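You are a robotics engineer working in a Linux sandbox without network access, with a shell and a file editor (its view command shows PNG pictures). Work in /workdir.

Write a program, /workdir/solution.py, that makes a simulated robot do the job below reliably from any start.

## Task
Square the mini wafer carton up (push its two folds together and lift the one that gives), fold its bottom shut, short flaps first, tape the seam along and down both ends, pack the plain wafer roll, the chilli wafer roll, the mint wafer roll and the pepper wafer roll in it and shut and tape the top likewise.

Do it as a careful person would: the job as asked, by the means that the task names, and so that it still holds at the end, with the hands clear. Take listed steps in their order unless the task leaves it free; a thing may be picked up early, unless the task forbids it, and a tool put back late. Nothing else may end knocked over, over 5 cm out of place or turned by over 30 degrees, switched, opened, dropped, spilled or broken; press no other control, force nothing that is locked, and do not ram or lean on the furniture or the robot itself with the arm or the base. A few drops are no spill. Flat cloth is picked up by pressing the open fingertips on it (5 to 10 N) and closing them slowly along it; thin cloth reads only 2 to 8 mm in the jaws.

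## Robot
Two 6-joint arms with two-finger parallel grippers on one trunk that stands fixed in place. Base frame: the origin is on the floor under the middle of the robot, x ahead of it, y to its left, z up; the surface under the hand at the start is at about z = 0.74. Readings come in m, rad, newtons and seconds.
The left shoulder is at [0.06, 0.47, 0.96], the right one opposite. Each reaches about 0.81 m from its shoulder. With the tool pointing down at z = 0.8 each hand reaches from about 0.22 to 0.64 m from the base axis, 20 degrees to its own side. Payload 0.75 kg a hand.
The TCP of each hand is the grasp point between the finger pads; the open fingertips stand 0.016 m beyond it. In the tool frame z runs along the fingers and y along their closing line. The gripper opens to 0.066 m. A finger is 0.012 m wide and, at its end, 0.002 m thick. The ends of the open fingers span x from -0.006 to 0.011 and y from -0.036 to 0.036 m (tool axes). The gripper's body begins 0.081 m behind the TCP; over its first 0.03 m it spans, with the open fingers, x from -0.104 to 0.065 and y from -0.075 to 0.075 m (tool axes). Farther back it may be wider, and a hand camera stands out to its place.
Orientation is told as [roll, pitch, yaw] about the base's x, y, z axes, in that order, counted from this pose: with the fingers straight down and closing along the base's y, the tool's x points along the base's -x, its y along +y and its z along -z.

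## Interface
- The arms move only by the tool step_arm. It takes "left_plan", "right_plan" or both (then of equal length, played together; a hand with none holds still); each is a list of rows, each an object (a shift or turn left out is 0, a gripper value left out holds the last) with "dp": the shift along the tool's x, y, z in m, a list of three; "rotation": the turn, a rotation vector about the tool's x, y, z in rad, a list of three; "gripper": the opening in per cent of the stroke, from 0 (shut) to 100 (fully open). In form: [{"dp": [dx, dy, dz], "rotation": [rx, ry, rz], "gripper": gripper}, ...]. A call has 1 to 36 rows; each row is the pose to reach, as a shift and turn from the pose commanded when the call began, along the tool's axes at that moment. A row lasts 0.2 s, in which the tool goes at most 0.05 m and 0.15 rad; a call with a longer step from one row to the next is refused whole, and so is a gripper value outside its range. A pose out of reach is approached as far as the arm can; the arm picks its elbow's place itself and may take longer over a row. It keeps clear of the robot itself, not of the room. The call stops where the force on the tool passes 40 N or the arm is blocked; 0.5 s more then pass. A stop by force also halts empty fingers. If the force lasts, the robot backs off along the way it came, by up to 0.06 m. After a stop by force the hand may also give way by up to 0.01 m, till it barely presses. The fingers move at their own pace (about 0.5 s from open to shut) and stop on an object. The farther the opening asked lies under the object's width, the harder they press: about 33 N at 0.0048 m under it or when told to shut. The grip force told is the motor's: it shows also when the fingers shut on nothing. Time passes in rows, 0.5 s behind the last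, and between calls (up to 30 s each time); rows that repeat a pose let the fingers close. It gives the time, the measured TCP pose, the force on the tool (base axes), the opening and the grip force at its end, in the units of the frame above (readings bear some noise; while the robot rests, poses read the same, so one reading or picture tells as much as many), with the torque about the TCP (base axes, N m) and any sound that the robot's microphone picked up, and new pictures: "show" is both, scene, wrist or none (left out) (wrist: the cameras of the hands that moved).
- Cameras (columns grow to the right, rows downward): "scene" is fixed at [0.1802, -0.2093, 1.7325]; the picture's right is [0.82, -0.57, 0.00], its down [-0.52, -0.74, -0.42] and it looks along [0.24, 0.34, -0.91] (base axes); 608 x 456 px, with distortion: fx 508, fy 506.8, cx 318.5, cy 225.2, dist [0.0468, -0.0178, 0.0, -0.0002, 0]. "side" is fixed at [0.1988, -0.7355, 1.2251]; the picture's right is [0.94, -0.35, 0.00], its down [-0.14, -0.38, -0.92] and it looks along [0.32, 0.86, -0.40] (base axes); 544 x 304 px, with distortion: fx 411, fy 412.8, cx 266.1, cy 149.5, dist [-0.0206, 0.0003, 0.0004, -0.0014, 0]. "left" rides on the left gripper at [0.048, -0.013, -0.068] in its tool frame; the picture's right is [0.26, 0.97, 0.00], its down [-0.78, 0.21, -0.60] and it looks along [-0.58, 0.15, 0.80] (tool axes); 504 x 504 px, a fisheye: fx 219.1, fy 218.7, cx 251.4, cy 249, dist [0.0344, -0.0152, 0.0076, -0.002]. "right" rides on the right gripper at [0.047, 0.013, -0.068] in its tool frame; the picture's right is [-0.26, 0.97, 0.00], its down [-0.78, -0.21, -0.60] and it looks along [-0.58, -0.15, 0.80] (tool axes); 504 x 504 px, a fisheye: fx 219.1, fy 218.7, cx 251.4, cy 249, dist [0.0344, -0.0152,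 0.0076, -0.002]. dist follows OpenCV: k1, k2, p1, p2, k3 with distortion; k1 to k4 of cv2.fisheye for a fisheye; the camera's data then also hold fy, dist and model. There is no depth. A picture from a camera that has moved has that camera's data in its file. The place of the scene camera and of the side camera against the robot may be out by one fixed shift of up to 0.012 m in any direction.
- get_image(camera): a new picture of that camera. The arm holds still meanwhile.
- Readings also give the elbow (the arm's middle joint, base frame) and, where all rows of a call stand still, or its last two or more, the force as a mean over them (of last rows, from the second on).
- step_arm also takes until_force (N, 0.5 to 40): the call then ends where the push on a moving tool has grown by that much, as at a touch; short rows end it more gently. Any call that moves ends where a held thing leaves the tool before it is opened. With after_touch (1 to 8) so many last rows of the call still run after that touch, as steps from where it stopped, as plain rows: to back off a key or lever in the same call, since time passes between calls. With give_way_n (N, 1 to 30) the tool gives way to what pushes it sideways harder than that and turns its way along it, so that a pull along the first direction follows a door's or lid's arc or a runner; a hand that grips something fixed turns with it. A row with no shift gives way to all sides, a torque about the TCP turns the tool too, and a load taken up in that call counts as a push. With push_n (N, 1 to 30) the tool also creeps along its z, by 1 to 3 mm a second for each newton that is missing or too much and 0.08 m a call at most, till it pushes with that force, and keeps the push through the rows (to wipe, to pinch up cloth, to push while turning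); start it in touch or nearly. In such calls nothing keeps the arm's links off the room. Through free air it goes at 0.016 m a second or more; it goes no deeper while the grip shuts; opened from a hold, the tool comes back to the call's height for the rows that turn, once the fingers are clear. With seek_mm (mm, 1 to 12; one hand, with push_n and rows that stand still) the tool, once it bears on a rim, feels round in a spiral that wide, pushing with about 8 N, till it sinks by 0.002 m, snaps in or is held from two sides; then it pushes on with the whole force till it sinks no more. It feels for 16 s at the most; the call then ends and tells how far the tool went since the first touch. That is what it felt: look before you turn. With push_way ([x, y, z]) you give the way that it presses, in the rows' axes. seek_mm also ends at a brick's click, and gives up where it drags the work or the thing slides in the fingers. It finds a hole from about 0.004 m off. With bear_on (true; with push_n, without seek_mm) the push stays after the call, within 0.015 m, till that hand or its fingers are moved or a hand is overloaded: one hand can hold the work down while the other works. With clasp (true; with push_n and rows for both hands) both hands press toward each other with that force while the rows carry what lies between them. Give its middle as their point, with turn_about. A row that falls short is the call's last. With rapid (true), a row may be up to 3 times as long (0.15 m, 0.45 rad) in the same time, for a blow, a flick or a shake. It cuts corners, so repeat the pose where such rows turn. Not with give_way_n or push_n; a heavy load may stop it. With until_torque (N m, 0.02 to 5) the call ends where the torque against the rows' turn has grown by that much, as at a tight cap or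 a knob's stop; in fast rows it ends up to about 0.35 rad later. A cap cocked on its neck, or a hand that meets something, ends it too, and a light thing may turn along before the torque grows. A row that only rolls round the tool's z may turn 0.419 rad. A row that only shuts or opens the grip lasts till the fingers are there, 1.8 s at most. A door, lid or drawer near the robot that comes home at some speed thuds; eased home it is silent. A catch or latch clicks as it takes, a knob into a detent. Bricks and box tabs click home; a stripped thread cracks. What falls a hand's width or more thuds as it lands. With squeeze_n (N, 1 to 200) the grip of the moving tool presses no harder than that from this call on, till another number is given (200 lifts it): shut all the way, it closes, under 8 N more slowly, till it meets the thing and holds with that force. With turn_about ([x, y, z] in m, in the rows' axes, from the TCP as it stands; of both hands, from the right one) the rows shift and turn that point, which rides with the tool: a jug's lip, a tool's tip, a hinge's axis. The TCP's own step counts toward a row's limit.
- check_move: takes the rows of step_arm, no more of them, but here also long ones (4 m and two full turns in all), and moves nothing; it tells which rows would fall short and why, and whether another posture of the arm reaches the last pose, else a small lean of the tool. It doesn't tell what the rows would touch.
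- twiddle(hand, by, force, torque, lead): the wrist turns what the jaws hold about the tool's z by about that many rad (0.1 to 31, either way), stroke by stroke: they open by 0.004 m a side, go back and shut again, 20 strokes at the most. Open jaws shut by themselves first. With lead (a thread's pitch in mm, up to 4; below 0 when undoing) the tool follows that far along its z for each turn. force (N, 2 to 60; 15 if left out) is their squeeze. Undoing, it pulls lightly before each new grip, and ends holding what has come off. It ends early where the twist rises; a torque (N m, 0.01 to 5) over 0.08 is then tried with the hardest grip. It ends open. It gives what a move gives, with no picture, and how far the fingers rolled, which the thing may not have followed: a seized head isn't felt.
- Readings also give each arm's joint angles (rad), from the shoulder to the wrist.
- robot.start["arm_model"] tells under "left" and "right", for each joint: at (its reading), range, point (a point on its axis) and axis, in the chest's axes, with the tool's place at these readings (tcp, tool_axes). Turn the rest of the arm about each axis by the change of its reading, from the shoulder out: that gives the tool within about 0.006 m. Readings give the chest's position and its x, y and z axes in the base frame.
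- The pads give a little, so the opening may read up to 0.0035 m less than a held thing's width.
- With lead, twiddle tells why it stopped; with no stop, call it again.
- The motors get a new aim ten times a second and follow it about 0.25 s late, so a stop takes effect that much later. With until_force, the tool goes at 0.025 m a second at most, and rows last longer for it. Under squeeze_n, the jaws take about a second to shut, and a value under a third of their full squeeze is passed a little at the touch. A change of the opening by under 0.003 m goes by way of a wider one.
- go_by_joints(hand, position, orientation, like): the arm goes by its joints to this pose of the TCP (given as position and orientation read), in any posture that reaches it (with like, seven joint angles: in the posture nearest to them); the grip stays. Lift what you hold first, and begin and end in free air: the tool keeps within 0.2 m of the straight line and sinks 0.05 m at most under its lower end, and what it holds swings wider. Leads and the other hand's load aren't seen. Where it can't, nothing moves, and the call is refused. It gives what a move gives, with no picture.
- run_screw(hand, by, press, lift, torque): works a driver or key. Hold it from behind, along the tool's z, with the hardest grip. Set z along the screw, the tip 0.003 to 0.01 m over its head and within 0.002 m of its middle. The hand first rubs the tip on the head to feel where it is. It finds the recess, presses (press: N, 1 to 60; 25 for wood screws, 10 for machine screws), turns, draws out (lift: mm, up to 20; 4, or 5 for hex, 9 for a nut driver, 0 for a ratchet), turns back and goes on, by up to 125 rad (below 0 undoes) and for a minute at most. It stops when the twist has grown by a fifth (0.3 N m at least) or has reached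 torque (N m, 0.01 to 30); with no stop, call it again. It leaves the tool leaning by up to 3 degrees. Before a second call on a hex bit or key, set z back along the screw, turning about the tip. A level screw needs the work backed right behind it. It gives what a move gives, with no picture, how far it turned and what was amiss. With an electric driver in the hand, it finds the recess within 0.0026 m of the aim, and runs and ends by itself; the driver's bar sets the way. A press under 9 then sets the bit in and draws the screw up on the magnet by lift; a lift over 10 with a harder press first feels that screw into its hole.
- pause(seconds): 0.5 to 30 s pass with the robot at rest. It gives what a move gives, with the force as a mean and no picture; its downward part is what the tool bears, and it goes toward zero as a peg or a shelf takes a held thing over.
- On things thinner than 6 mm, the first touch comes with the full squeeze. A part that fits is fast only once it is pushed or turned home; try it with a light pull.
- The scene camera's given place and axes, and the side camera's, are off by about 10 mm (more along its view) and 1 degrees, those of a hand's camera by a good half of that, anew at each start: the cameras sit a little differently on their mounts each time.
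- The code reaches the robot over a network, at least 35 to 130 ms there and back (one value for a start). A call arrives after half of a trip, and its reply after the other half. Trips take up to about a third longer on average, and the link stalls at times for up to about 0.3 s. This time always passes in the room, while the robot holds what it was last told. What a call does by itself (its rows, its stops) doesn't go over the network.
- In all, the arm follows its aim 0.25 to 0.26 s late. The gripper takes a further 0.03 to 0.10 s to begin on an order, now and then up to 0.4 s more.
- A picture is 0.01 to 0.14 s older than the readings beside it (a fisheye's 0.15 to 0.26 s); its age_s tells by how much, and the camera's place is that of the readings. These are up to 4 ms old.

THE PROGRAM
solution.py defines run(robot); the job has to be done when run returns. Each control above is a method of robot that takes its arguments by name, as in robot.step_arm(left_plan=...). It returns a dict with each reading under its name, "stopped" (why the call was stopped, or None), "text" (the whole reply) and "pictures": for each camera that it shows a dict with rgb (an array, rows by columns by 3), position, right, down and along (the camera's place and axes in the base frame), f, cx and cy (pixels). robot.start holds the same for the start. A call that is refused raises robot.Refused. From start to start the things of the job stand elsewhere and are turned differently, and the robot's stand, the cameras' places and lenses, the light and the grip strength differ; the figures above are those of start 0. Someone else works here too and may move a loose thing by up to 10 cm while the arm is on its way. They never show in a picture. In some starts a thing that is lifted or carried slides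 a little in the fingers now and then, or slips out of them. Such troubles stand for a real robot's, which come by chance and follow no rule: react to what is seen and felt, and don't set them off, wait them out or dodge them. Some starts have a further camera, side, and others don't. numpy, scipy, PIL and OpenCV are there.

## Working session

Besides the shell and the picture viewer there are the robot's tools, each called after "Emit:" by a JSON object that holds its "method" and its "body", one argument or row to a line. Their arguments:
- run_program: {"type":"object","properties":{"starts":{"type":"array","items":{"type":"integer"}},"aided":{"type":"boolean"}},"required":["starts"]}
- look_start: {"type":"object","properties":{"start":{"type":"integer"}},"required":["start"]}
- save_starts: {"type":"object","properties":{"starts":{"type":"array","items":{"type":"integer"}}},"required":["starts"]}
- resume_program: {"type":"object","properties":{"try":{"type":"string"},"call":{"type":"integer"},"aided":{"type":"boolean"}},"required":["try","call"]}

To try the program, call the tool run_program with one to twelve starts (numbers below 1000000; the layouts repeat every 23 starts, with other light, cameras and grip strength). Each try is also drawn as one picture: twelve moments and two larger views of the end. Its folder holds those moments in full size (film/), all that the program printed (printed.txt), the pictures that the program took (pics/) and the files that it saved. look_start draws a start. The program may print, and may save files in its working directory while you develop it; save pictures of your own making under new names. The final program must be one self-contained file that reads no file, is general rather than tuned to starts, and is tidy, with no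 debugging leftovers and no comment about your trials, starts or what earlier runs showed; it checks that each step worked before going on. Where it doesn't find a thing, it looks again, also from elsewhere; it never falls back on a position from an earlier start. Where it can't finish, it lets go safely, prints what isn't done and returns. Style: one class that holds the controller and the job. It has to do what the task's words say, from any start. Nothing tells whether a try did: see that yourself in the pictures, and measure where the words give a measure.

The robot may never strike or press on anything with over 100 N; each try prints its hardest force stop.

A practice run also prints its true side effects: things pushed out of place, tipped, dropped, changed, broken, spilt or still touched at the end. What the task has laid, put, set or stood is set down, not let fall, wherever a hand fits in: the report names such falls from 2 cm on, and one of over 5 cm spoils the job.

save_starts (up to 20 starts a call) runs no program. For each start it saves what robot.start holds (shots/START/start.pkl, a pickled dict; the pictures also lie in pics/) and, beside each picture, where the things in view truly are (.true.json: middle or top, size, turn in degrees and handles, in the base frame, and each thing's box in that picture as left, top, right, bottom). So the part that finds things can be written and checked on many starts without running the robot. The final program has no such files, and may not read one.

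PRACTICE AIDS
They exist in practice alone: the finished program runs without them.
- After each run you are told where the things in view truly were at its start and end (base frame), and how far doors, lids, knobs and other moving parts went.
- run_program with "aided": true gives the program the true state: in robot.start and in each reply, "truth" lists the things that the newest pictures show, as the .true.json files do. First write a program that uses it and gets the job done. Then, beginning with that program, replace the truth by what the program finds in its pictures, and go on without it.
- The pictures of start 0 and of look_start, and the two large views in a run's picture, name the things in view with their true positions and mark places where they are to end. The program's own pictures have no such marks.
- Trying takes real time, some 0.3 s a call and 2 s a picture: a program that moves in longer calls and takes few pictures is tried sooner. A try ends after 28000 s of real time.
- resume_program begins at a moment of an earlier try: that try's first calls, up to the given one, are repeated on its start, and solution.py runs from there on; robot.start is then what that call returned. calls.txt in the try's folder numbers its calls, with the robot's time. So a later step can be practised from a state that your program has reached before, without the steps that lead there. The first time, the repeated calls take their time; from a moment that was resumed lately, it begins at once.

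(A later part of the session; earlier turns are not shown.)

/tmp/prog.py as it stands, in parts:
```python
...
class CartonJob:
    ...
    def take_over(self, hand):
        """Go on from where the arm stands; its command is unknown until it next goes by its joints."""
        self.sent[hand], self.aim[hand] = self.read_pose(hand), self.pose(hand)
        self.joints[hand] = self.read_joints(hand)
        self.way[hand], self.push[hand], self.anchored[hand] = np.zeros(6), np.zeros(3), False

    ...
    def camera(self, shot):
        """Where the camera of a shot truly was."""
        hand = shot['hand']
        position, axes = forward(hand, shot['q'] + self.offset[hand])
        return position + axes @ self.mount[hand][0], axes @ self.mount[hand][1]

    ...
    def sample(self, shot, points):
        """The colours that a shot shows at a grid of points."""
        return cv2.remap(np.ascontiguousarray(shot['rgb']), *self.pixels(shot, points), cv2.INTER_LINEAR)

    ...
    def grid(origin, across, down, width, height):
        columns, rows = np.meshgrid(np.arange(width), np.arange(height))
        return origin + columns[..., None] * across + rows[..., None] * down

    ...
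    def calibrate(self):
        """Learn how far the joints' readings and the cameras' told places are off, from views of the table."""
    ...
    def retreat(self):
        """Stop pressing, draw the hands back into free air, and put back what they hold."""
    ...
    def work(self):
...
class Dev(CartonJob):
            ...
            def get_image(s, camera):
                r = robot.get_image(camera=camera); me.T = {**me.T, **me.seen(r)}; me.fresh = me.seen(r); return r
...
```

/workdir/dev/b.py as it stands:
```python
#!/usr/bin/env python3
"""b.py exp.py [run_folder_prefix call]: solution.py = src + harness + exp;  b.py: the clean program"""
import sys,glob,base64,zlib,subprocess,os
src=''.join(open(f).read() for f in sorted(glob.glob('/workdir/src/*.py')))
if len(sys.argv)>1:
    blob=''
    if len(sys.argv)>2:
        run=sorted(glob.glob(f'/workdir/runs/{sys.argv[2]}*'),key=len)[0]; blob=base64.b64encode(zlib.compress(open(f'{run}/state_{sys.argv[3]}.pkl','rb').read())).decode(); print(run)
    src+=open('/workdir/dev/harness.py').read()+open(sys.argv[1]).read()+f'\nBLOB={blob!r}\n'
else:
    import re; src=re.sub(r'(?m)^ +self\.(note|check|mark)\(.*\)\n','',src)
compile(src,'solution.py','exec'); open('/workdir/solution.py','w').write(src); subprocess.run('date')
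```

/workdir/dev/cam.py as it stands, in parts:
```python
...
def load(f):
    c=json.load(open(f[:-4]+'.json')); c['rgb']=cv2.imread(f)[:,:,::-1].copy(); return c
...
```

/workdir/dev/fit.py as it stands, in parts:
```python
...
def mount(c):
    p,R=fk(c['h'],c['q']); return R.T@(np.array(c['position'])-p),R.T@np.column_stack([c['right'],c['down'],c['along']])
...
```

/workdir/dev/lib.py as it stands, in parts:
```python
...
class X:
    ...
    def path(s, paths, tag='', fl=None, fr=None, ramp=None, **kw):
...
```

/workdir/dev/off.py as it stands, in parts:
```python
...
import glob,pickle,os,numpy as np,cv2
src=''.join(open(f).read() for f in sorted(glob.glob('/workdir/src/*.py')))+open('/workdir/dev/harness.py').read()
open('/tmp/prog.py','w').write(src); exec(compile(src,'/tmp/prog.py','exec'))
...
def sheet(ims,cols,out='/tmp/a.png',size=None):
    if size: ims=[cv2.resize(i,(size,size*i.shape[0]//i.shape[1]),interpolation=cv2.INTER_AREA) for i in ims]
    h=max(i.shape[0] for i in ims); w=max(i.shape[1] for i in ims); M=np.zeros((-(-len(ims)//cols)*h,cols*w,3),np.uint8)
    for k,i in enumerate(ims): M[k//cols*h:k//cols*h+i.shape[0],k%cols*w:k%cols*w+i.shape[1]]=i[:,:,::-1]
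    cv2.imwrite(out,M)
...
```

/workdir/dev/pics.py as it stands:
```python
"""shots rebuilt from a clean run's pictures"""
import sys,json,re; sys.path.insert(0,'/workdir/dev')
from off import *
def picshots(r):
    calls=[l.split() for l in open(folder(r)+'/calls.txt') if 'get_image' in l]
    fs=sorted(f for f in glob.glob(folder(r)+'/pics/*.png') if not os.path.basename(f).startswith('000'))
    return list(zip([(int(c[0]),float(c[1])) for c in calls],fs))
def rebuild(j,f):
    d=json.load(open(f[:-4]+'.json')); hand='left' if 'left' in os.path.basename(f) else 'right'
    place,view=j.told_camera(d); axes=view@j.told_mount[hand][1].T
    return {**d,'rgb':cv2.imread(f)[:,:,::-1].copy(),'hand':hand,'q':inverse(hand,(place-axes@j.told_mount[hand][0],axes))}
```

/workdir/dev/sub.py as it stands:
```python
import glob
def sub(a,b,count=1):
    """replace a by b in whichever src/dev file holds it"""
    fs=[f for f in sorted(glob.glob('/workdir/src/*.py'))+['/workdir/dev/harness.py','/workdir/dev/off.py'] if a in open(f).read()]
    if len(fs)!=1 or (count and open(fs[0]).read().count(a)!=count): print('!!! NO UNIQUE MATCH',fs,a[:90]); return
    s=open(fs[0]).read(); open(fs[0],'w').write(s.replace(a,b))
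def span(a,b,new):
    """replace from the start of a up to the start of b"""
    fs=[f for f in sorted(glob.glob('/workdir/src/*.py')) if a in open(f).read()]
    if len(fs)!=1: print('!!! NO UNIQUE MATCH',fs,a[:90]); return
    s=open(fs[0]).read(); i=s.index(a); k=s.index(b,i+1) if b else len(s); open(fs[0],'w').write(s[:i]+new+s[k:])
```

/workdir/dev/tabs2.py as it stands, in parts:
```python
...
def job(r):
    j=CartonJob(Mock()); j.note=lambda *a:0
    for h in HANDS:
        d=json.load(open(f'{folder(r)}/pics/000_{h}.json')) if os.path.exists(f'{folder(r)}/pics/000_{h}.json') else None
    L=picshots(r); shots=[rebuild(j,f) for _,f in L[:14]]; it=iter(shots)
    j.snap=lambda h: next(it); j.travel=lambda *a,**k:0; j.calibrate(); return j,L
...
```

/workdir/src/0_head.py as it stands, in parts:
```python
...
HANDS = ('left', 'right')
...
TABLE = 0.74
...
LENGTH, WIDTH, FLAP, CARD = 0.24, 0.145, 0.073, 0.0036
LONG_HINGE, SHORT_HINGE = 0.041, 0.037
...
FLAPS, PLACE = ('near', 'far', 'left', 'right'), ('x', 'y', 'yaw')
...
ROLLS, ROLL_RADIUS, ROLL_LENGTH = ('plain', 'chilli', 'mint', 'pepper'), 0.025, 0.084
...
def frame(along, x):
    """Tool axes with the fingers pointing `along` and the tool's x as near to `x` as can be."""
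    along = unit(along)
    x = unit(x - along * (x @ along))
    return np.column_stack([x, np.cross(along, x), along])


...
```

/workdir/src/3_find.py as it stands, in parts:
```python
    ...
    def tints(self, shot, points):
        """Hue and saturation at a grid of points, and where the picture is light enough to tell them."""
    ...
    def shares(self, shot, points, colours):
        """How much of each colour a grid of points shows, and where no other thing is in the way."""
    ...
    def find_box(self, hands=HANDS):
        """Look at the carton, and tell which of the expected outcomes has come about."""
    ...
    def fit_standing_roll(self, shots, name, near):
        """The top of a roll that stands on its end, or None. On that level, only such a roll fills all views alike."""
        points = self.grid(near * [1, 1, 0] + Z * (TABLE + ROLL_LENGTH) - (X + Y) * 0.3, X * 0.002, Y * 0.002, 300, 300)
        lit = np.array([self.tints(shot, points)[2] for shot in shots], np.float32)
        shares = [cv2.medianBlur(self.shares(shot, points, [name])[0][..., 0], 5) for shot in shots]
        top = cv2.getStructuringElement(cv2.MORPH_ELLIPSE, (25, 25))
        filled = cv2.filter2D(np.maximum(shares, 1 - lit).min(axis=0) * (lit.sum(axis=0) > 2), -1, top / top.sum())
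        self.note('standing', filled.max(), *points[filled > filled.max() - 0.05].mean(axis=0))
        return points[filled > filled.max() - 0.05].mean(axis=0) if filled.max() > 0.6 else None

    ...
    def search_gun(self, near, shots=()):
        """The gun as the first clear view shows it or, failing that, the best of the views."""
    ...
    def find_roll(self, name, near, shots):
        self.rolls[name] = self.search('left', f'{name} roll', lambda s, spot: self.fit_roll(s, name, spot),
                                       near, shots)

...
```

Emit:
{"method": "resume_program", "body": {
  "try": "129_start276",
  "call": 236,
  "aided": true
}}

```text
start 276: the program ran to its end; ended at 878 s after 183 calls; force stops 0; side effects: none; picture: runs/133_start276/film.png
truly, at the start (base frame, m): mini wafer carton middle [0.469, 0.064, 0.742], turned -104.0 degrees; plain wafer roll middle [0.23, 0.271, 0.765], turned -89.0 degrees; mini wafer carton inside top [0.435, 0.072, 0.816], turned -104.0 degrees; chilli wafer roll middle [0.305, 0.28, 0.765], turned -93.0 degrees; mint wafer roll middle [0.423, 0.352, 0.765], turned -86.0 degrees; pepper wafer roll middle [0.518, 0.318, 0.765], turned -118.0 degrees; mini wafer carton back bottom flap middle [0.358, -0.058, 0.751], turned to 0.0 degrees (shut 90.0, open 0.0); mini wafer carton right bottom flap middle [0.35, -0.105, 0.744], turned to -0.0 degrees (shut 90.0, open 0.0); mini wafer carton front bottom flap middle [0.393, 0.083, 0.742], turned to 0.0 degrees (shut 90.0, open 0.0); mini wafer carton back wall middle [0.433, -0.077, 0.751], turned to 178.0 degrees (shut 90.0, open 0.0); mini wafer carton left bottom flap middle [0.409, 0.128, 0.748], turned to 0.0 degrees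 (shut 90.0, open 0.0); mini wafer carton left wall middle [0.48, 0.11, 0.748], turned to 2.0 degrees (shut 90.0, open 0.0); mini wafer carton back top flap middle [0.508, -0.096, 0.751], turned to 0.0 degrees (shut 90.0, open 0.0); mini wafer carton front top flap middle [0.544, 0.044, 0.742], turned to 0.0 degrees (shut 90.0, open 0.0); mini wafer carton left top flap middle [0.552, 0.092, 0.748], turned to 0.0 degrees (shut 90.0, open 0.0); red tape gun middle [0.384, -0.326, 0.769], turned 10.0 degrees
truly, at the end (base frame, m): 
truly, parts that move: mini wafer carton back bottom flap turns from 90 (shut) to 0 (open) degrees: 0 at the start, 0 to 90.1 on the way, 90.1 at the end; mini wafer carton right bottom flap turns from 90 (shut) to 0 (open) degrees: -0 at the start, -0 to 89.8 on the way, 89.8 at the end; mini wafer carton front bottom flap turns from 90 (shut) to 0 (open) degrees: 0 at the start, 0 to 90.1 on the way, 90.1 at the end; mini wafer carton back wall turns from 90 (shut) to 0 (open) degrees: 178 at the start, 90.9 to 178 on the way, 90.9 at the end; mini wafer carton left bottom flap turns from 90 (shut) to 0 (open) degrees: 0 at the start, 0 to 89.8 on the way, 89.8 at the end; mini wafer carton left wall turns from 90 (shut) to 0 (open) degrees: 2 at the start, 2 to 89.1 on the way, 89.1 at the end; mini wafer carton back top flap turns from 90 (shut) to 0 (open) degrees: 0 at the start, 0 to 0.2 on the way, 0.2 at the end; mini wafer carton front top flap turns from 90 (shut) to 0 (open) degrees: 0 at the start, 0 to 1.2 on the way, 1.2 at the end
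stage 0.04939064208363378 0.3019555462972878
STOOD chilli 0.049 318,298,791 tilt 90
   roll 0.297 0.283 87.397 0.045 0.999 9
   standing 0.791 0.311 0.299 0.824
   standing 0.661 0.311 0.300 0.824
   roll 0.281 0.472 90.000 0.000 1.000 0
   sits chilli 0.631 0.049
held 288,466,945 tilt 136
LAID chilli 287,488,765 tilt 135 281,472,765
stage 0.05 0.43986891575772913
STOOD pepper 0.050 538,203,765 tilt 0
   roll 0.514 0.316 62.301 0.465 0.885 0
   standing 0.000 0.513 0.315 0.824
   roll 0.532 0.202 90.000 -0.000 -1.000 9
   sits pepper 0.804 0.048
held 539,203,949 tilt 1
LAID pepper 537,182,765 tilt 0 532,202,765
stage 0.05 0.5566205144803598
STOOD mint 0.050 428,183,774 tilt 18
   roll 0.418 0.351 95.080 -0.089 0.996 0
   standing 0.028 0.417 0.350 0.824
   roll 0.420 0.174 90.000 -0.000 -1.000 -27
   sits mint 0.502 0.048
held 428,187,948 tilt 0
LAID mint 432,167,765 tilt 0 420,174,765
stage 0.04360554543807017 0.36434855862225346
STOOD chilli 0.044 277,162,765 tilt 180
   roll 0.280 0.485 91.848 -0.032 0.999 0
   standing 0.000 0.279 0.484 0.824
   roll 0.270 0.161 74.745 -0.263 -0.965 0
   sits chilli 0.700 0.048
held 278,160,948 tilt 179
LAID chilli ? 270,161,765
```

```bash
cd /workdir; cat > /tmp/v.py <<'E'
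import sys; sys.path.insert(0,'/workdir/dev')
from off import *
import re
ims=[]
for f in sorted(glob.glob('runs/133_start276/shot_*.pkl'),key=lambda f:int(re.findall(r'\d+',f)[-1]))[:10]:
    s=pickle.load(open(f,'rb')); im=cv2.imdecode(s['rgb'],1); t=s['T'].get('chilli wafer roll')
    print(f[-8:],t and {k:t[k] for k in t if k in('centre','size','tilt','yaw')})
    im=cv2.resize(im,(336,336)); cv2.putText(im,str(s['n']),(4,18),0,0.6,(0,255,0),2); ims.append(im)
sheet(ims,5)
E
python /tmp/v.py; python - <<'E'
import json,glob
for f in glob.glob('/workdir/shots/*/pics/*scene.true.json')[:1]+glob.glob('/workdir/shots/*/*scene.true.json')[:1]:
    d=json.load(open(f)); d=d['things'] if isinstance(d,dict) else d
    for t in d:
        if 'roll' in t['name']: print(t)
E
```

```text
_238.pkl {'centre': [0.305, 0.28, 0.765], 'size': [0.102, 0.052, 0.05], 'yaw': -93.0, 'tilt': 0}
_251.pkl {'centre': [0.318, 0.298, 0.791], 'size': [0.102, 0.052, 0.05], 'yaw': 70.0, 'tilt': 90}
_253.pkl {'centre': [0.318, 0.298, 0.791], 'size': [0.102, 0.052, 0.05], 'yaw': 70.0, 'tilt': 90}
_255.pkl {'centre': [0.318, 0.298, 0.791], 'size': [0.102, 0.052, 0.05], 'yaw': 70.0, 'tilt': 90}
_257.pkl {'centre': [0.318, 0.298, 0.791], 'size': [0.102, 0.052, 0.05], 'yaw': 70.0, 'tilt': 90}
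_259.pkl {'centre': [0.318, 0.298, 0.791], 'size': [0.102, 0.052, 0.05], 'yaw': 70.0, 'tilt': 90}
_261.pkl {'centre': [0.318, 0.298, 0.791], 'size': [0.102, 0.052, 0.05], 'yaw': 70.0, 'tilt': 90}
_271.pkl {'centre': [0.291, 0.467, 0.765], 'size': [0.102, 0.052, 0.05], 'yaw': -91.0, 'tilt': 135}
_273.pkl {'centre': [0.291, 0.467, 0.765], 'size': [0.102, 0.052, 0.05], 'yaw': -91.0, 'tilt': 135}
_276.pkl {'centre': [0.288, 0.467, 0.765], 'size': [0.102, 0.052, 0.05], 'yaw': -87.0, 'tilt': 135}
{'name': 'plain wafer roll', 'centre': [0.289, 0.295, 0.765], 'size': [0.102, 0.052, 0.05], 'yaw': -76.0, 'tilt': 0, 'foot_top_z': [0.74, 0.79], 'box': [112, 269, 184, 309]}
{'name': 'chilli wafer roll', 'centre': [0.374, 0.261, 0.765], 'size': [0.102, 0.052, 0.05], 'yaw': -87.0, 'tilt': 0, 'foot_top_z': [0.74, 0.79], 'box': [154, 222, 226, 269]}
{'name': 'mint wafer roll', 'centre': [0.463, 0.295, 0.765], 'size': [0.102, 0.052, 0.05], 'yaw': -96.0, 'tilt': 0, 'foot_top_z': [0.74, 0.79], 'box': [156, 164, 228, 215]}
{'name': 'pepper wafer roll', 'centre': [0.549, 0.288, 0.765], 'size': [0.102, 0.052, 0.05], 'yaw': -95.0, 'tilt': 0, 'foot_top_z': [0.74, 0.79], 'box': [180, 122, 249, 170]}
```

View /tmp/a.png

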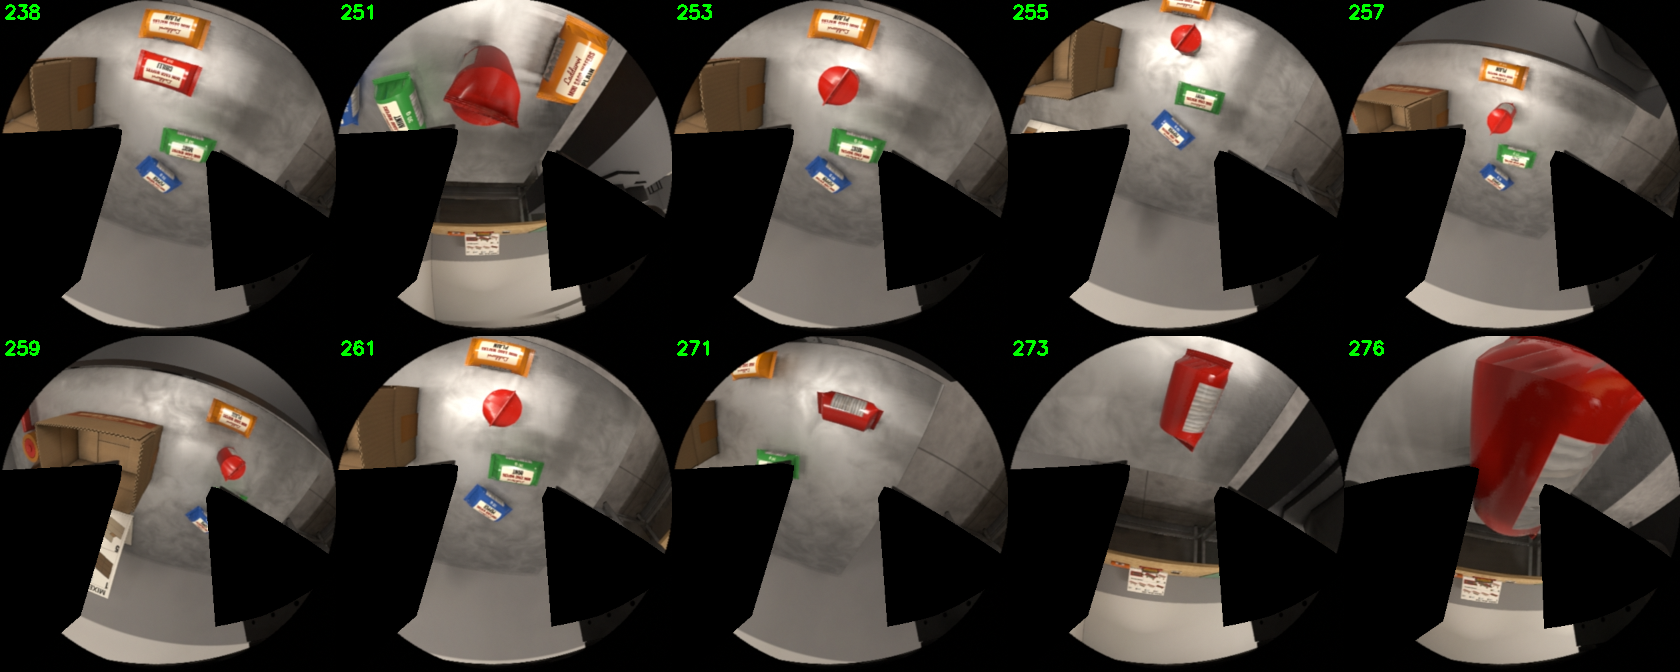

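```bash
cd /workdir; cat > /tmp/e.py <<'E'
import sys; sys.path.insert(0,'/workdir/dev')
from sub import *
sub("if filled.max() > 0.6 else None","if filled.max() > 0.35 else None")
E
python /tmp/e.py; cp dev/e.py dev/stand.py
cat > dev/e.py <<'E'
def run(robot):
    robot.start={**robot.start,'pictures':{h:robot.get_image(camera=h)['pictures'][h] for h in HANDS}}
    j=Dev(robot); j.cams=['scene']; j.checking=False
    j.note=lambda *a: print('  ',*[f'{v:.3f}' if isinstance(v,(float,np.floating)) else v for v in a])
    Dev.state=lambda self:{}
    j.box=dict(x=0.375,y=0.017,z=TABLE+LONG_HINGE+CARD/2,yaw=90,roll=90,shear=89,lower=90,**dict.fromkeys(FLAPS,0))
    j.retreat(); shots=j.calibrate()
    j.gun=j.gun_place=j.search_gun(np.array([0.42,-0.36,TABLE]),shots)
    for name in ROLLS[1:]: j.find_roll(name,np.array([0.42,0.3,TABLE+0.012]),shots)
    j.rolls['plain']=np.array([0.226,0.271,TABLE+ROLL_RADIUS]),91
    j.find_box(); j.taped={'bottom'}; j.misses=[(-Y,0)]
    stages=j.stages(); k=next(k for k,s in enumerate(stages) if 'plain' in s[0]); j.stages=lambda: stages[k:k+2]
    j.work()
E
python dev/b.py dev/e.py
```

```text
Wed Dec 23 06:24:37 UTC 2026
```

Emit:
{"method": "resume_program", "body": {
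  "try": "130_start230",
  "call": 297
}}

```text
start 230: the program crashed; ended at 713 s after 43 calls; force stops 0; side effects: none; picture: runs/134_start230/film.png
truly, at the start (base frame, m): mini wafer carton middle [0.469, 0.064, 0.742], turned -104.0 degrees; plain wafer roll middle [0.23, 0.271, 0.765], turned -89.0 degrees; mini wafer carton inside top [0.435, 0.072, 0.816], turned -104.0 degrees; chilli wafer roll middle [0.305, 0.28, 0.765], turned -93.0 degrees; mint wafer roll middle [0.423, 0.352, 0.765], turned -86.0 degrees; pepper wafer roll middle [0.518, 0.318, 0.765], turned -118.0 degrees; mini wafer carton back bottom flap middle [0.358, -0.058, 0.751], turned to 0.0 degrees (shut 90.0, open 0.0); mini wafer carton front bottom flap middle [0.393, 0.083, 0.742], turned to 0.0 degrees (shut 90.0, open 0.0); mini wafer carton right bottom flap middle [0.35, -0.105, 0.744], turned to -0.0 degrees (shut 90.0, open 0.0); mini wafer carton left bottom flap middle [0.409, 0.128, 0.748], turned to 0.0 degrees (shut 90.0, open 0.0); mini wafer carton back wall middle [0.433, -0.077, 0.751], turned to 178.0 degrees (shut 90.0, open 0.0); mini wafer carton left wall middle [0.48, 0.11, 0.748], turned to 2.0 degrees (shut 90.0, open 0.0); mini wafer carton back top flap middle [0.508, -0.096, 0.751], turned to 0.0 degrees (shut 90.0, open 0.0); mini wafer carton front top flap middle [0.544, 0.044, 0.742], turned to 0.0 degrees (shut 90.0, open 0.0); mini wafer carton left top flap middle [0.552, 0.092, 0.748], turned to 0.0 degrees (shut 90.0, open 0.0); red tape gun middle [0.384, -0.326, 0.769], turned 10.0 degrees
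truly, at the end (base frame, m): mini wafer carton middle [0.45, 0.015, 0.782], turned -90.0 degrees; plain wafer roll middle [0.214, 0.226, 0.782], turned 152.0 degrees; mini wafer carton inside top [0.376, 0.016, 0.748], turned -90.0 degrees; chilli wafer roll middle [0.306, 0.28, 0.765], turned -93.0 degrees; mint wafer roll middle [0.423, 0.352, 0.765], turned -86.0 degrees; pepper wafer roll middle [0.518, 0.318, 0.765], turned -118.0 degrees; red tape gun middle [0.389, -0.33, 0.769], turned 10.0 degrees; mini wafer carton left top flap middle [0.377, 0.136, 0.856], turned to 0.0 degrees (shut 90.0, open 0.0); mini wafer carton right top flap middle [0.375, -0.107, 0.856], turned to -0.0 degrees (shut 90.0, open 0.0); mini wafer carton left wall middle [0.377, 0.136, 0.782], turned to 89.0 degrees (shut 90.0, open 0.0); mini wafer carton right wall middle [0.375, -0.107, 0.782], turned to 89.0 degrees (shut 90.0, open 0.0)
truly, parts that move: mini wafer carton back bottom flap turns from 90 (shut) to 0 (open) degrees: 0 at the start, -0.1 to 90.3 on the way, 90.1 at the end; mini wafer carton front bottom flap turns from 90 (shut) to 0 (open) degrees: 0 at the start, -0.1 to 90.3 on the way, 90.1 at the end; mini wafer carton right bottom flap turns from 90 (shut) to 0 (open) degrees: -0 at the start, -0 to 106.6 on the way, 89.8 at the end; mini wafer carton left bottom flap turns from 90 (shut) to 0 (open) degrees: 0 at the start, 0 to 106.9 on the way, 89.8 at the end; mini wafer carton back wall turns from 90 (shut) to 0 (open) degrees: 178 at the start, 45 to 178 on the way, 91 at the end; mini wafer carton left wall turns from 90 (shut) to 0 (open) degrees: 2 at the start, 2 to 135 on the way, 89 at the end; mini wafer carton back top flap turns from 90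 (shut) to 0 (open) degrees: 0 at the start, -2.2 to 2.4 on the way, 0.5 at the end; mini wafer carton front top flap turns from 90 (shut) to 0 (open) degrees: 0 at the start, -1.8 to 3.4 on the way, 0.4 at the end
Traceback (most recent call last):
  File "solution.py", line 2009, in run
    j.retreat(); shots=j.calibrate()
                       ~~~~~~~~~~~^^
  File "solution.py", line 629, in calibrate
    raise RuntimeError('the calibration views disagree')
RuntimeError: the calibration views disagree
```

```bash
cd /workdir; sed -n '/def calibrate/,/def look/p' src/2_vision.py; cat dev/tabs2.py | head -30; cat dev/off.py
```

```text
    def calibrate(self):
        """Learn how far the joints' readings and the cameras' told places are off, from views of the table."""
        shots = []
        self.park(*HANDS)
        for hand in HANDS:
            for posture in CALIBRATION_POSTURES:
                self.travel({hand: (*forward(hand, posture), None)})
                shots.append(self.snap(hand))
            self.travel({hand: self.rest_pose(hand)})
            table = np.vstack([self.sample(shot, self.grid(np.array([0.2, -0.4, TABLE]), X / 100, Y / 100, 42, 80))
                               for shot in shots if shot['hand'] == hand]).reshape(-1, 3)
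            tints = -np.diff(np.log(table[table.min(axis=1) > 70] + 8.0), axis=1)
            white = np.zeros(2)
            for width in (0.25, 0.15, 0.08):
                white = np.median(tints[np.linalg.norm(tints - white, axis=1) < width], axis=0)
            self.white[hand] = white
        sightings, places = self.landmarks(shots)
        if len(sightings) < 400:
            raise RuntimeError('too few landmarks to calibrate on')
        errors, places = self.adjust(shots, sightings, places)
        for hand in HANDS:
            self.aim[hand] = forward(hand, self.joints[hand] + self.offset[hand])
        agreeing = np.bincount(sightings[errors < 0.006, 0].astype(int), minlength=len(shots))
        if (errors < 0.006).mean() < 0.85 or (agreeing.reshape(2, -1) >= 15).sum(axis=1).min() < 5:
            raise RuntimeError('the calibration views disagree')
        leaflet = places[(places[:, 0] > 0.6) & (places[:, 2] > 0.81) & (np.abs(places[:, 1]) < 0.2)]
        if len(leaflet) > 20:
            self.leaflet_foot = np.percentile(leaflet[:, 0] - (leaflet[:, 2] - TABLE) * cos(60) / sin(60), 15)
        return shots

    def look(self, hands, target, reach=0.28, lean=35, bearing=0):
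"""unrolled tape views from clean runs"""
import sys; sys.path.insert(0,'/workdir/dev')
from pics import *
from multiprocessing import Pool
def job(r):
    j=CartonJob(Mock()); j.note=lambda *a:0
    for h in HANDS:
        d=json.load(open(f'{folder(r)}/pics/000_{h}.json')) if os.path.exists(f'{folder(r)}/pics/000_{h}.json') else None
    L=picshots(r); shots=[rebuild(j,f) for _,f in L[:14]]; it=iter(shots)
    j.snap=lambda h: next(it); j.travel=lambda *a,**k:0; j.calibrate(); return j,L
def one(r):
    j,L=job(r); ims=[]; S=[json.load(open(f[:-4]+'.json')) for _,f in L]; prev=-9
    for k in range(15,len(L)-1):
        if 'left' in os.path.basename(L[k][1]) and 'right' in os.path.basename(L[k+1][1]) and abs(S[k]['along'][2]+0.52)<0.035 and S[k]['along'][1]<-0.55 and L[k][0][0]>prev+10:
            sl,sr=rebuild(j,L[k][1]),rebuild(j,L[k+1][1])
            gs=[dict(x=0.38,y=-0.04,z=z,yaw=90,roll=90,shear=89,lower=lo,**dict.fromkeys(FLAPS,90)) for z,lo in ((TABLE+LONG_HINGE+FLAP,0),(TABLE+LONG_HINGE+CARD/2,90))]
            b,fit=max((j.fit([sl,sr],j.box_parts,g,{'x':0.03,'y':0.03,'yaw':8}) for g in gs),key=lambda f:f[1])
            if fit<0.75 or abs(b['y']+0.04)>0.03: continue
            prev=L[k][0][0]; j.box=b; al=heading(b['yaw']); ac=heading(b['yaw']-90); parts=[]
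            for s,h in ((sr,'right'),(sl,'left')):
                o=j.top()+al*SIDE[h]*END
                im=np.ascontiguousarray(j.sample(s,j.grid(o-ac*0.05+Z*0.005,ac/1000,-Z/1000,100,90))); im=np.clip(im*(140/im.mean()),0,255).astype(np.uint8)
                for d in (25,45,65,85): im[d,:8]=(0,255,0)
                im[:6,50]=(0,255,0); parts.append(im)
            top=[j.sample(s,j.grid(j.top()-ac*0.05+al*SIDE[h]*0.125,ac/1000,-al*SIDE[h]/500,100,62)) for s,h in ((sr,'right'),(sl,'left'))]
            im=np.vstack([parts[0][::-1],top[0],top[1][::-1],parts[1]]).copy(); cv2.putText(im,f'{r.split("start")[1]} {"top" if b["lower"] else "bot"} {L[k][0][0]}',(0,155),0,0.42,(0,255,0),1); ims.append(np.pad(im,((0,4),(0,4),(0,0))))
    return ims
if __name__=='__main__':
    rs=[os.path.basename(f) for a in sys.argv[1:] for f in sorted(glob.glob(f'/workdir/runs/{a}*'))]
    with Pool(2) as p: ims=sum(p.map(one,rs),[])
"""offline use of the program: J(run, call) gives the job with its saved state and a mock robot"""
import glob,pickle,os,numpy as np,cv2
src=''.join(open(f).read() for f in sorted(glob.glob('/workdir/src/*.py')))+open('/workdir/dev/harness.py').read()
open('/tmp/prog.py','w').write(src); exec(compile(src,'/tmp/prog.py','exec'))
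def folder(r): return sorted(glob.glob(f'/workdir/runs/{r}*'),key=len)[0]
def shot(r,n):
    s=pickle.load(open(f'{folder(r)}/shot_{n}.pkl','rb')); s['rgb']=cv2.imdecode(s['rgb'],1); return s
def shotlist(r): return sorted(int(f.split('_')[-1][:-4]) for f in glob.glob(folder(r)+'/shot_*.pkl'))
class Mock:
    class Refused(Exception): pass
    def __init__(s): s.start=pickle.load(open('/workdir/shots/15/start.pkl','rb')); s.rows=0
    def step_arm(s,**k): s.rows+=len(k.get('left_plan',k.get('right_plan',[]))); return s.start
    go_by_joints=pause=step_arm
    def get_image(s,camera): return s.start
def J(r=None,n=None):
    j=CartonJob(Mock())
    if r:
        n=n or max(int(f.split('_')[-1][:-4]) for f in glob.glob(folder(r)+'/state_*.pkl')); j.__dict__.update(pickle.load(open(f'{folder(r)}/state_{n}.pkl','rb')))
    return j
def sheet(ims,cols,out='/tmp/a.png',size=None):
    if size: ims=[cv2.resize(i,(size,size*i.shape[0]//i.shape[1]),interpolation=cv2.INTER_AREA) for i in ims]
    h=max(i.shape[0] for i in ims); w=max(i.shape[1] for i in ims); M=np.zeros((-(-len(ims)//cols)*h,cols*w,3),np.uint8)
    for k,i in enumerate(ims): M[k//cols*h:k//cols*h+i.shape[0],k%cols*w:k%cols*w+i.shape[1]]=i[:,:,::-1]
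    cv2.imwrite(out,M)
def dry(r,n):
    j=J(r,n); j.check=j.note=lambda *a:0; j.mark=lambda *a:print('ok',a,j.robot.rows)
    j.find_tape=lambda *r:len(r)-1; j.outcomes=getattr(j,'outcomes',[]); j.taped=j.taped or set()
    def fb(hands=HANDS): j.box=(j.outcomes or [j.box])[0]; j.outcomes=[]; j.look([h for h in hands if not len(j.load[h])],j.box_frame(j.box)[0],0.34,35,0)
    j.find_box=fb; j.snap=lambda h:0; j.approach_box=lambda f,hands=HANDS: j.travel({h:f(h) for h in hands}); j.pose=lambda h: j.aim[h]
    j.fit=lambda shots,parts,guess,*a:(guess,1.0); j.gap=lambda h:0.022 if h=='right' else 0.048; j.truth=lambda *a:{}; j.see_packed=lambda: j.packed.update({len(j.packed):[0.06,-0.06,0.026,-0.026][len(j.packed)]}); j.snap=lambda h:{'q':j.joints[h],'hand':h}
    j.search=lambda hand,name,finder,near,shots=(): (shots or j.look([hand],near,0.25,10), j.gun if 'gun' in name else j.rolls[name.split()[0]])[1]
    return j
def overlay(j,s,parts,scale=1.5,crop=None):
    im=cv2.resize(s['rgb'],None,fx=scale,fy=scale,interpolation=cv2.INTER_CUBIC); allp=[]
    for P,c in parts:
        E=[(a,b) for a in range(8) for b in range(a) if bin(a^b).count('1')==1] if len(P)==8 else [(i,(i+1)%len(P)) for i in range(len(P))]
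        for a,b in E:
            u,v=j.pixels(s,P[a]+np.linspace(0,1,8)[:,None]*(P[b]-P[a])); q=(np.c_[u,v]+0.5)*scale-0.5; allp.append(q)
            cv2.polylines(im,[np.round(q*16).astype(np.int32)],False,(0,255,0),1,cv2.LINE_AA,4)
    q=np.vstack(allp); lo=np.clip(q.min(0)-25,0,None).astype(int); hi=(q.max(0)+25).astype(int)
    return im[lo[1]:hi[1],lo[0]:hi[0]]
def classes(j,s,centre,radius,colours=('card',),n=400):
    place=j.camera(s)[0]; ax=frame(centre-place,np.cross(centre-place,Z)); f=n/2*np.linalg.norm(centre-place)/radius; st=ax[:,:2].T/f
    g=j.grid(place+ax[:,2]-st.sum(0)*n/2,*st,n,n); sh,k=j.shares(s,g,colours)
    c=np.zeros((n,n,3)); c[...,:len(colours)]=sh*255; c[k==0]=(0,0,160)
    return c.astype(np.uint8)
```

```bash
cd /workdir; cat > /tmp/v.py <<'E'
import sys; sys.path.insert(0,'/workdir/dev')
from tabs2 import *
j,L=job('130_start230')
d={'offset':{h:j.offset[h].tolist() for h in HANDS},'mount':{h:[a.tolist() for a in j.mount[h]] for h in HANDS},'white':{h:j.white[h].tolist() for h in HANDS},'foot':float(j.leaflet_foot)}
s=open('dev/e.py').read()
s=s.replace("j.retreat(); shots=j.calibrate()","""C=%r
    for h in HANDS: j.offset[h]=np.array(C['offset'][h]); j.mount[h]=tuple(map(np.array,C['mount'][h])); j.white[h]=np.array(C['white'][h]); j.take_over(h)
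    j.leaflet_foot=C['foot']; j.retreat(); shots=()"""%d)
open('dev/e.py','w').write(s)
# the standing test on the pictures of that try
j.note=lambda *a: print(a)
shots=[rebuild(j,f) for (n,t),f in L if n in (307,309,311,313)]
print(j.fit_standing_roll(shots,'plain',np.array([0.226,0.271,0.765])))
for name in ROLLS[1:]: print(name,j.fit_standing_roll(shots,name,np.array([0.3,0.271,0.765])))
E
OMP_NUM_THREADS=1 python /tmp/v.py; python dev/b.py dev/e.py
```

```text
('standing', np.float32(0.29073414), np.float64(0.19348387096774197), np.float64(0.23613978494623644), np.float64(0.8239999999999993))
None
('standing', np.float32(0.0), np.float64(0.29900000000001103), np.float64(0.26999999999999363), np.float64(0.8239999999996012))
chilli None
('standing', np.float32(0.10815569), np.float64(0.38010182767623985), np.float64(0.34346214099216654), np.float64(0.8239999999999987))
mint None
('standing', np.float32(0.118785545), np.float64(0.44341486810551484), np.float64(0.2959352517985619), np.float64(0.8240000000000073))
pepper None
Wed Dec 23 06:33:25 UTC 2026
```

Emit:
{"method": "resume_program", "body": {
  "try": "130_start230",
  "call": 297
}}

```text
start 230: the program ran to its end; ended at 1212 s after 406 calls; force stops 0; side effects: none; picture: runs/135_start230/film.png
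truly, at the start (base frame, m): mini wafer carton middle [0.469, 0.064, 0.742], turned -104.0 degrees; plain wafer roll middle [0.23, 0.271, 0.765], turned -89.0 degrees; mini wafer carton inside top [0.435, 0.072, 0.816], turned -104.0 degrees; chilli wafer roll middle [0.305, 0.28, 0.765], turned -93.0 degrees; mint wafer roll middle [0.423, 0.352, 0.765], turned -86.0 degrees; pepper wafer roll middle [0.518, 0.318, 0.765], turned -118.0 degrees; mini wafer carton back bottom flap middle [0.358, -0.058, 0.751], turned to 0.0 degrees (shut 90.0, open 0.0); mini wafer carton front bottom flap middle [0.393, 0.083, 0.742], turned to 0.0 degrees (shut 90.0, open 0.0); mini wafer carton right bottom flap middle [0.35, -0.105, 0.744], turned to -0.0 degrees (shut 90.0, open 0.0); mini wafer carton left bottom flap middle [0.409, 0.128, 0.748], turned to 0.0 degrees (shut 90.0, open 0.0); mini wafer carton back wall middle [0.433, -0.077, 0.751], turned to 178.0 degrees (shut 90.0, open 0.0); mini wafer carton left wall middle [0.48, 0.11, 0.748], turned to 2.0 degrees (shut 90.0, open 0.0); mini wafer carton back top flap middle [0.508, -0.096, 0.751], turned to 0.0 degrees (shut 90.0, open 0.0); mini wafer carton front top flap middle [0.544, 0.044, 0.742], turned to 0.0 degrees (shut 90.0, open 0.0); mini wafer carton left top flap middle [0.552, 0.092, 0.748], turned to 0.0 degrees (shut 90.0, open 0.0); red tape gun middle [0.384, -0.326, 0.769], turned 10.0 degrees
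truly, at the end (base frame, m): mini wafer carton middle [0.45, 0.015, 0.782], turned -90.0 degrees; plain wafer roll middle [0.215, 0.226, 0.782], turned 152.0 degrees; mini wafer carton inside top [0.376, 0.016, 0.748], turned -90.0 degrees; chilli wafer roll middle [0.306, 0.28, 0.765], turned -93.0 degrees; mint wafer roll middle [0.423, 0.352, 0.765], turned -86.0 degrees; pepper wafer roll middle [0.518, 0.318, 0.765], turned -118.0 degrees; red tape gun middle [0.389, -0.33, 0.769], turned 10.0 degrees; mini wafer carton left top flap middle [0.377, 0.136, 0.856], turned to 0.0 degrees (shut 90.0, open 0.0); mini wafer carton right top flap middle [0.375, -0.107, 0.856], turned to -0.0 degrees (shut 90.0, open 0.0); mini wafer carton left wall middle [0.377, 0.136, 0.782], turned to 89.0 degrees (shut 90.0, open 0.0); mini wafer carton right wall middle [0.375, -0.107, 0.782], turned to 89.0 degrees (shut 90.0, open 0.0); mini wafer carton left bottom flap middle [0.377, 0.099, 0.746], turned to 89.8 degrees (shut 90.0, open 0.0); mini wafer carton back top flap middle [0.302, 0.014, 0.86], turned to 0.5 degrees (shut 90.0, open 0.0)
truly, parts that move: mini wafer carton back bottom flap turns from 90 (shut) to 0 (open) degrees: 0 at the start, 0 to 90.1 on the way, 90.1 at the end; mini wafer carton front bottom flap turns from 90 (shut) to 0 (open) degrees: 0 at the start, 0 to 90.1 on the way, 90.1 at the end; mini wafer carton right bottom flap turns from 90 (shut) to 0 (open) degrees: -0 at the start, -0 to 89.8 on the way, 89.8 at the end; mini wafer carton left bottom flap turns from 90 (shut) to 0 (open) degrees: 0 at the start, 0 to 89.8 on the way, 89.8 at the end; mini wafer carton back wall turns from 90 (shut) to 0 (open) degrees: 178 at the start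, 91 to 178 on the way, 91 at the end; mini wafer carton left wall turns from 90 (shut) to 0 (open) degrees: 2 at the start, 2 to 89 on the way, 89 at the end; mini wafer carton back top flap turns from 90 (shut) to 0 (open) degrees: 0 at the start, 0 to 0.5 on the way, 0.5 at the end; mini wafer carton front top flap turns from 90 (shut) to 0 (open) degrees: 0 at the start, 0 to 0.4 on the way, 0.4 at the end
   fit_gun 0
   fit_gun 0
   fit_gun 0.992 0.297 -0.362 9.957 0
   packed
   standing 0.299 0.194 0.236 0.824
   roll 0.202 0.231 139.399 -0.759 0.651 -9
Trouble while trying to pack the plain roll: the hand does not get down round the plain roll.
   packed
   standing 0.243 0.193 0.234 0.824
   roll 0.385 0.121 156.615 0.918 -0.397 -27
   standing 0.000 0.384 0.120 0.824
   roll 0.204 0.227 145.840 -0.827 0.562 0
Trouble while trying to pack the plain roll: the hand does not get down round the plain roll.
   packed
   standing 0.246 0.194 0.235 0.824
   roll 0.213 0.239 135.000 0.707 -0.707 -27
   standing 0.272 0.194 0.235 0.824
   roll 0.202 0.234 136.005 -0.719 0.695 -18
   standing 0.232 0.193 0.235 0.824
   roll 0.203 0.234 136.005 -0.719 0.695 -18
   standing 0.272 0.193 0.235 0.824
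   roll 0.203 0.234 135.000 -0.707 0.707 -18
Trouble while trying to pack the plain roll: the plain roll does not stay in its place.
   packed
   standing 0.237 0.193 0.236 0.824
   roll 0.203 0.235 136.042 -0.720 0.694 -18
   standing 0.254 0.193 0.235 0.824
   roll 0.202 0.235 136.005 -0.719 0.695 -18
   standing 0.254 0.193 0.235 0.824
   roll 0.202 0.234 136.975 -0.731 0.682 -18
   standing 0.254 0.193 0.235 0.824
   roll 0.202 0.235 136.005 -0.719 0.695 -18
Trouble while trying to pack the plain roll: the plain roll does not stay in its place.
   packed
   standing 0.221 0.191 0.236 0.824
   roll 0.202 0.235 136.005 -0.719 0.695 -18
   standing 0.258 0.193 0.235 0.824
   roll 0.202 0.234 136.909 -0.730 0.683 -18
   standing 0.228 0.192 0.235 0.824
   roll 0.202 0.235 135.000 -0.707 0.707 -18
   standing 0.235 0.193 0.236 0.824
   roll 0.202 0.236 135.000 -0.707 0.707 -18
Trouble while trying to pack the plain roll: the plain roll does not stay in its place.
   packed
   standing 0.248 0.193 0.235 0.824
   roll 0.202 0.235 136.042 -0.720 0.694 -18
   standing 0.240 0.194 0.235 0.824
   roll 0.215 0.237 137.726 0.740 -0.673 -27
   standing 0.313 0.194 0.234 0.824
   roll 0.202 0.234 136.975 -0.731 0.682 -18
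   standing 0.259 0.193 0.235 0.824
   roll 0.202 0.236 135.971 -0.719 0.695 -18
Trouble while trying to pack the plain roll: the plain roll does not stay in its place.
   packed
Not done: pack the plain roll, pack the chilli roll.
```

```bash
cd /workdir; cat > /tmp/v.py <<'E'
import sys; sys.path.insert(0,'/workdir/dev')
from tabs2 import *
j,L=job('130_start230'); ims=[]
for (n,t),f in L:
    if n in (305,307,309,311,313,316,323,348):
        s=rebuild(j,f); c=np.array([0.207,0.228,0.782]); place=j.camera(s)[0]; ax=frame(c-place,np.cross(c-place,Z)); fo=130*np.linalg.norm(c-place)/0.08; st=ax[:,:2].T/fo
        g=j.grid(place+ax[:,2]-st.sum(0)*130,*st,260,260); im=np.ascontiguousarray(j.sample(s,g)); cv2.putText(im,f'{n} {np.round((place-c)*100)}',(2,14),0,0.45,(0,255,0),1)
        sh,k=j.shares(s,g,['plain']); m=np.zeros((260,260,3)); m[...,0]=m[...,1]=sh[...,0]*255; m[j.tints(s,g)[2]==0]=(0,0,160)
        ims.append(np.vstack([im,m.astype(np.uint8)]))
sheet(ims,4)
E
OMP_NUM_THREADS=1 python /tmp/v.py
```

```text
(no output)
```

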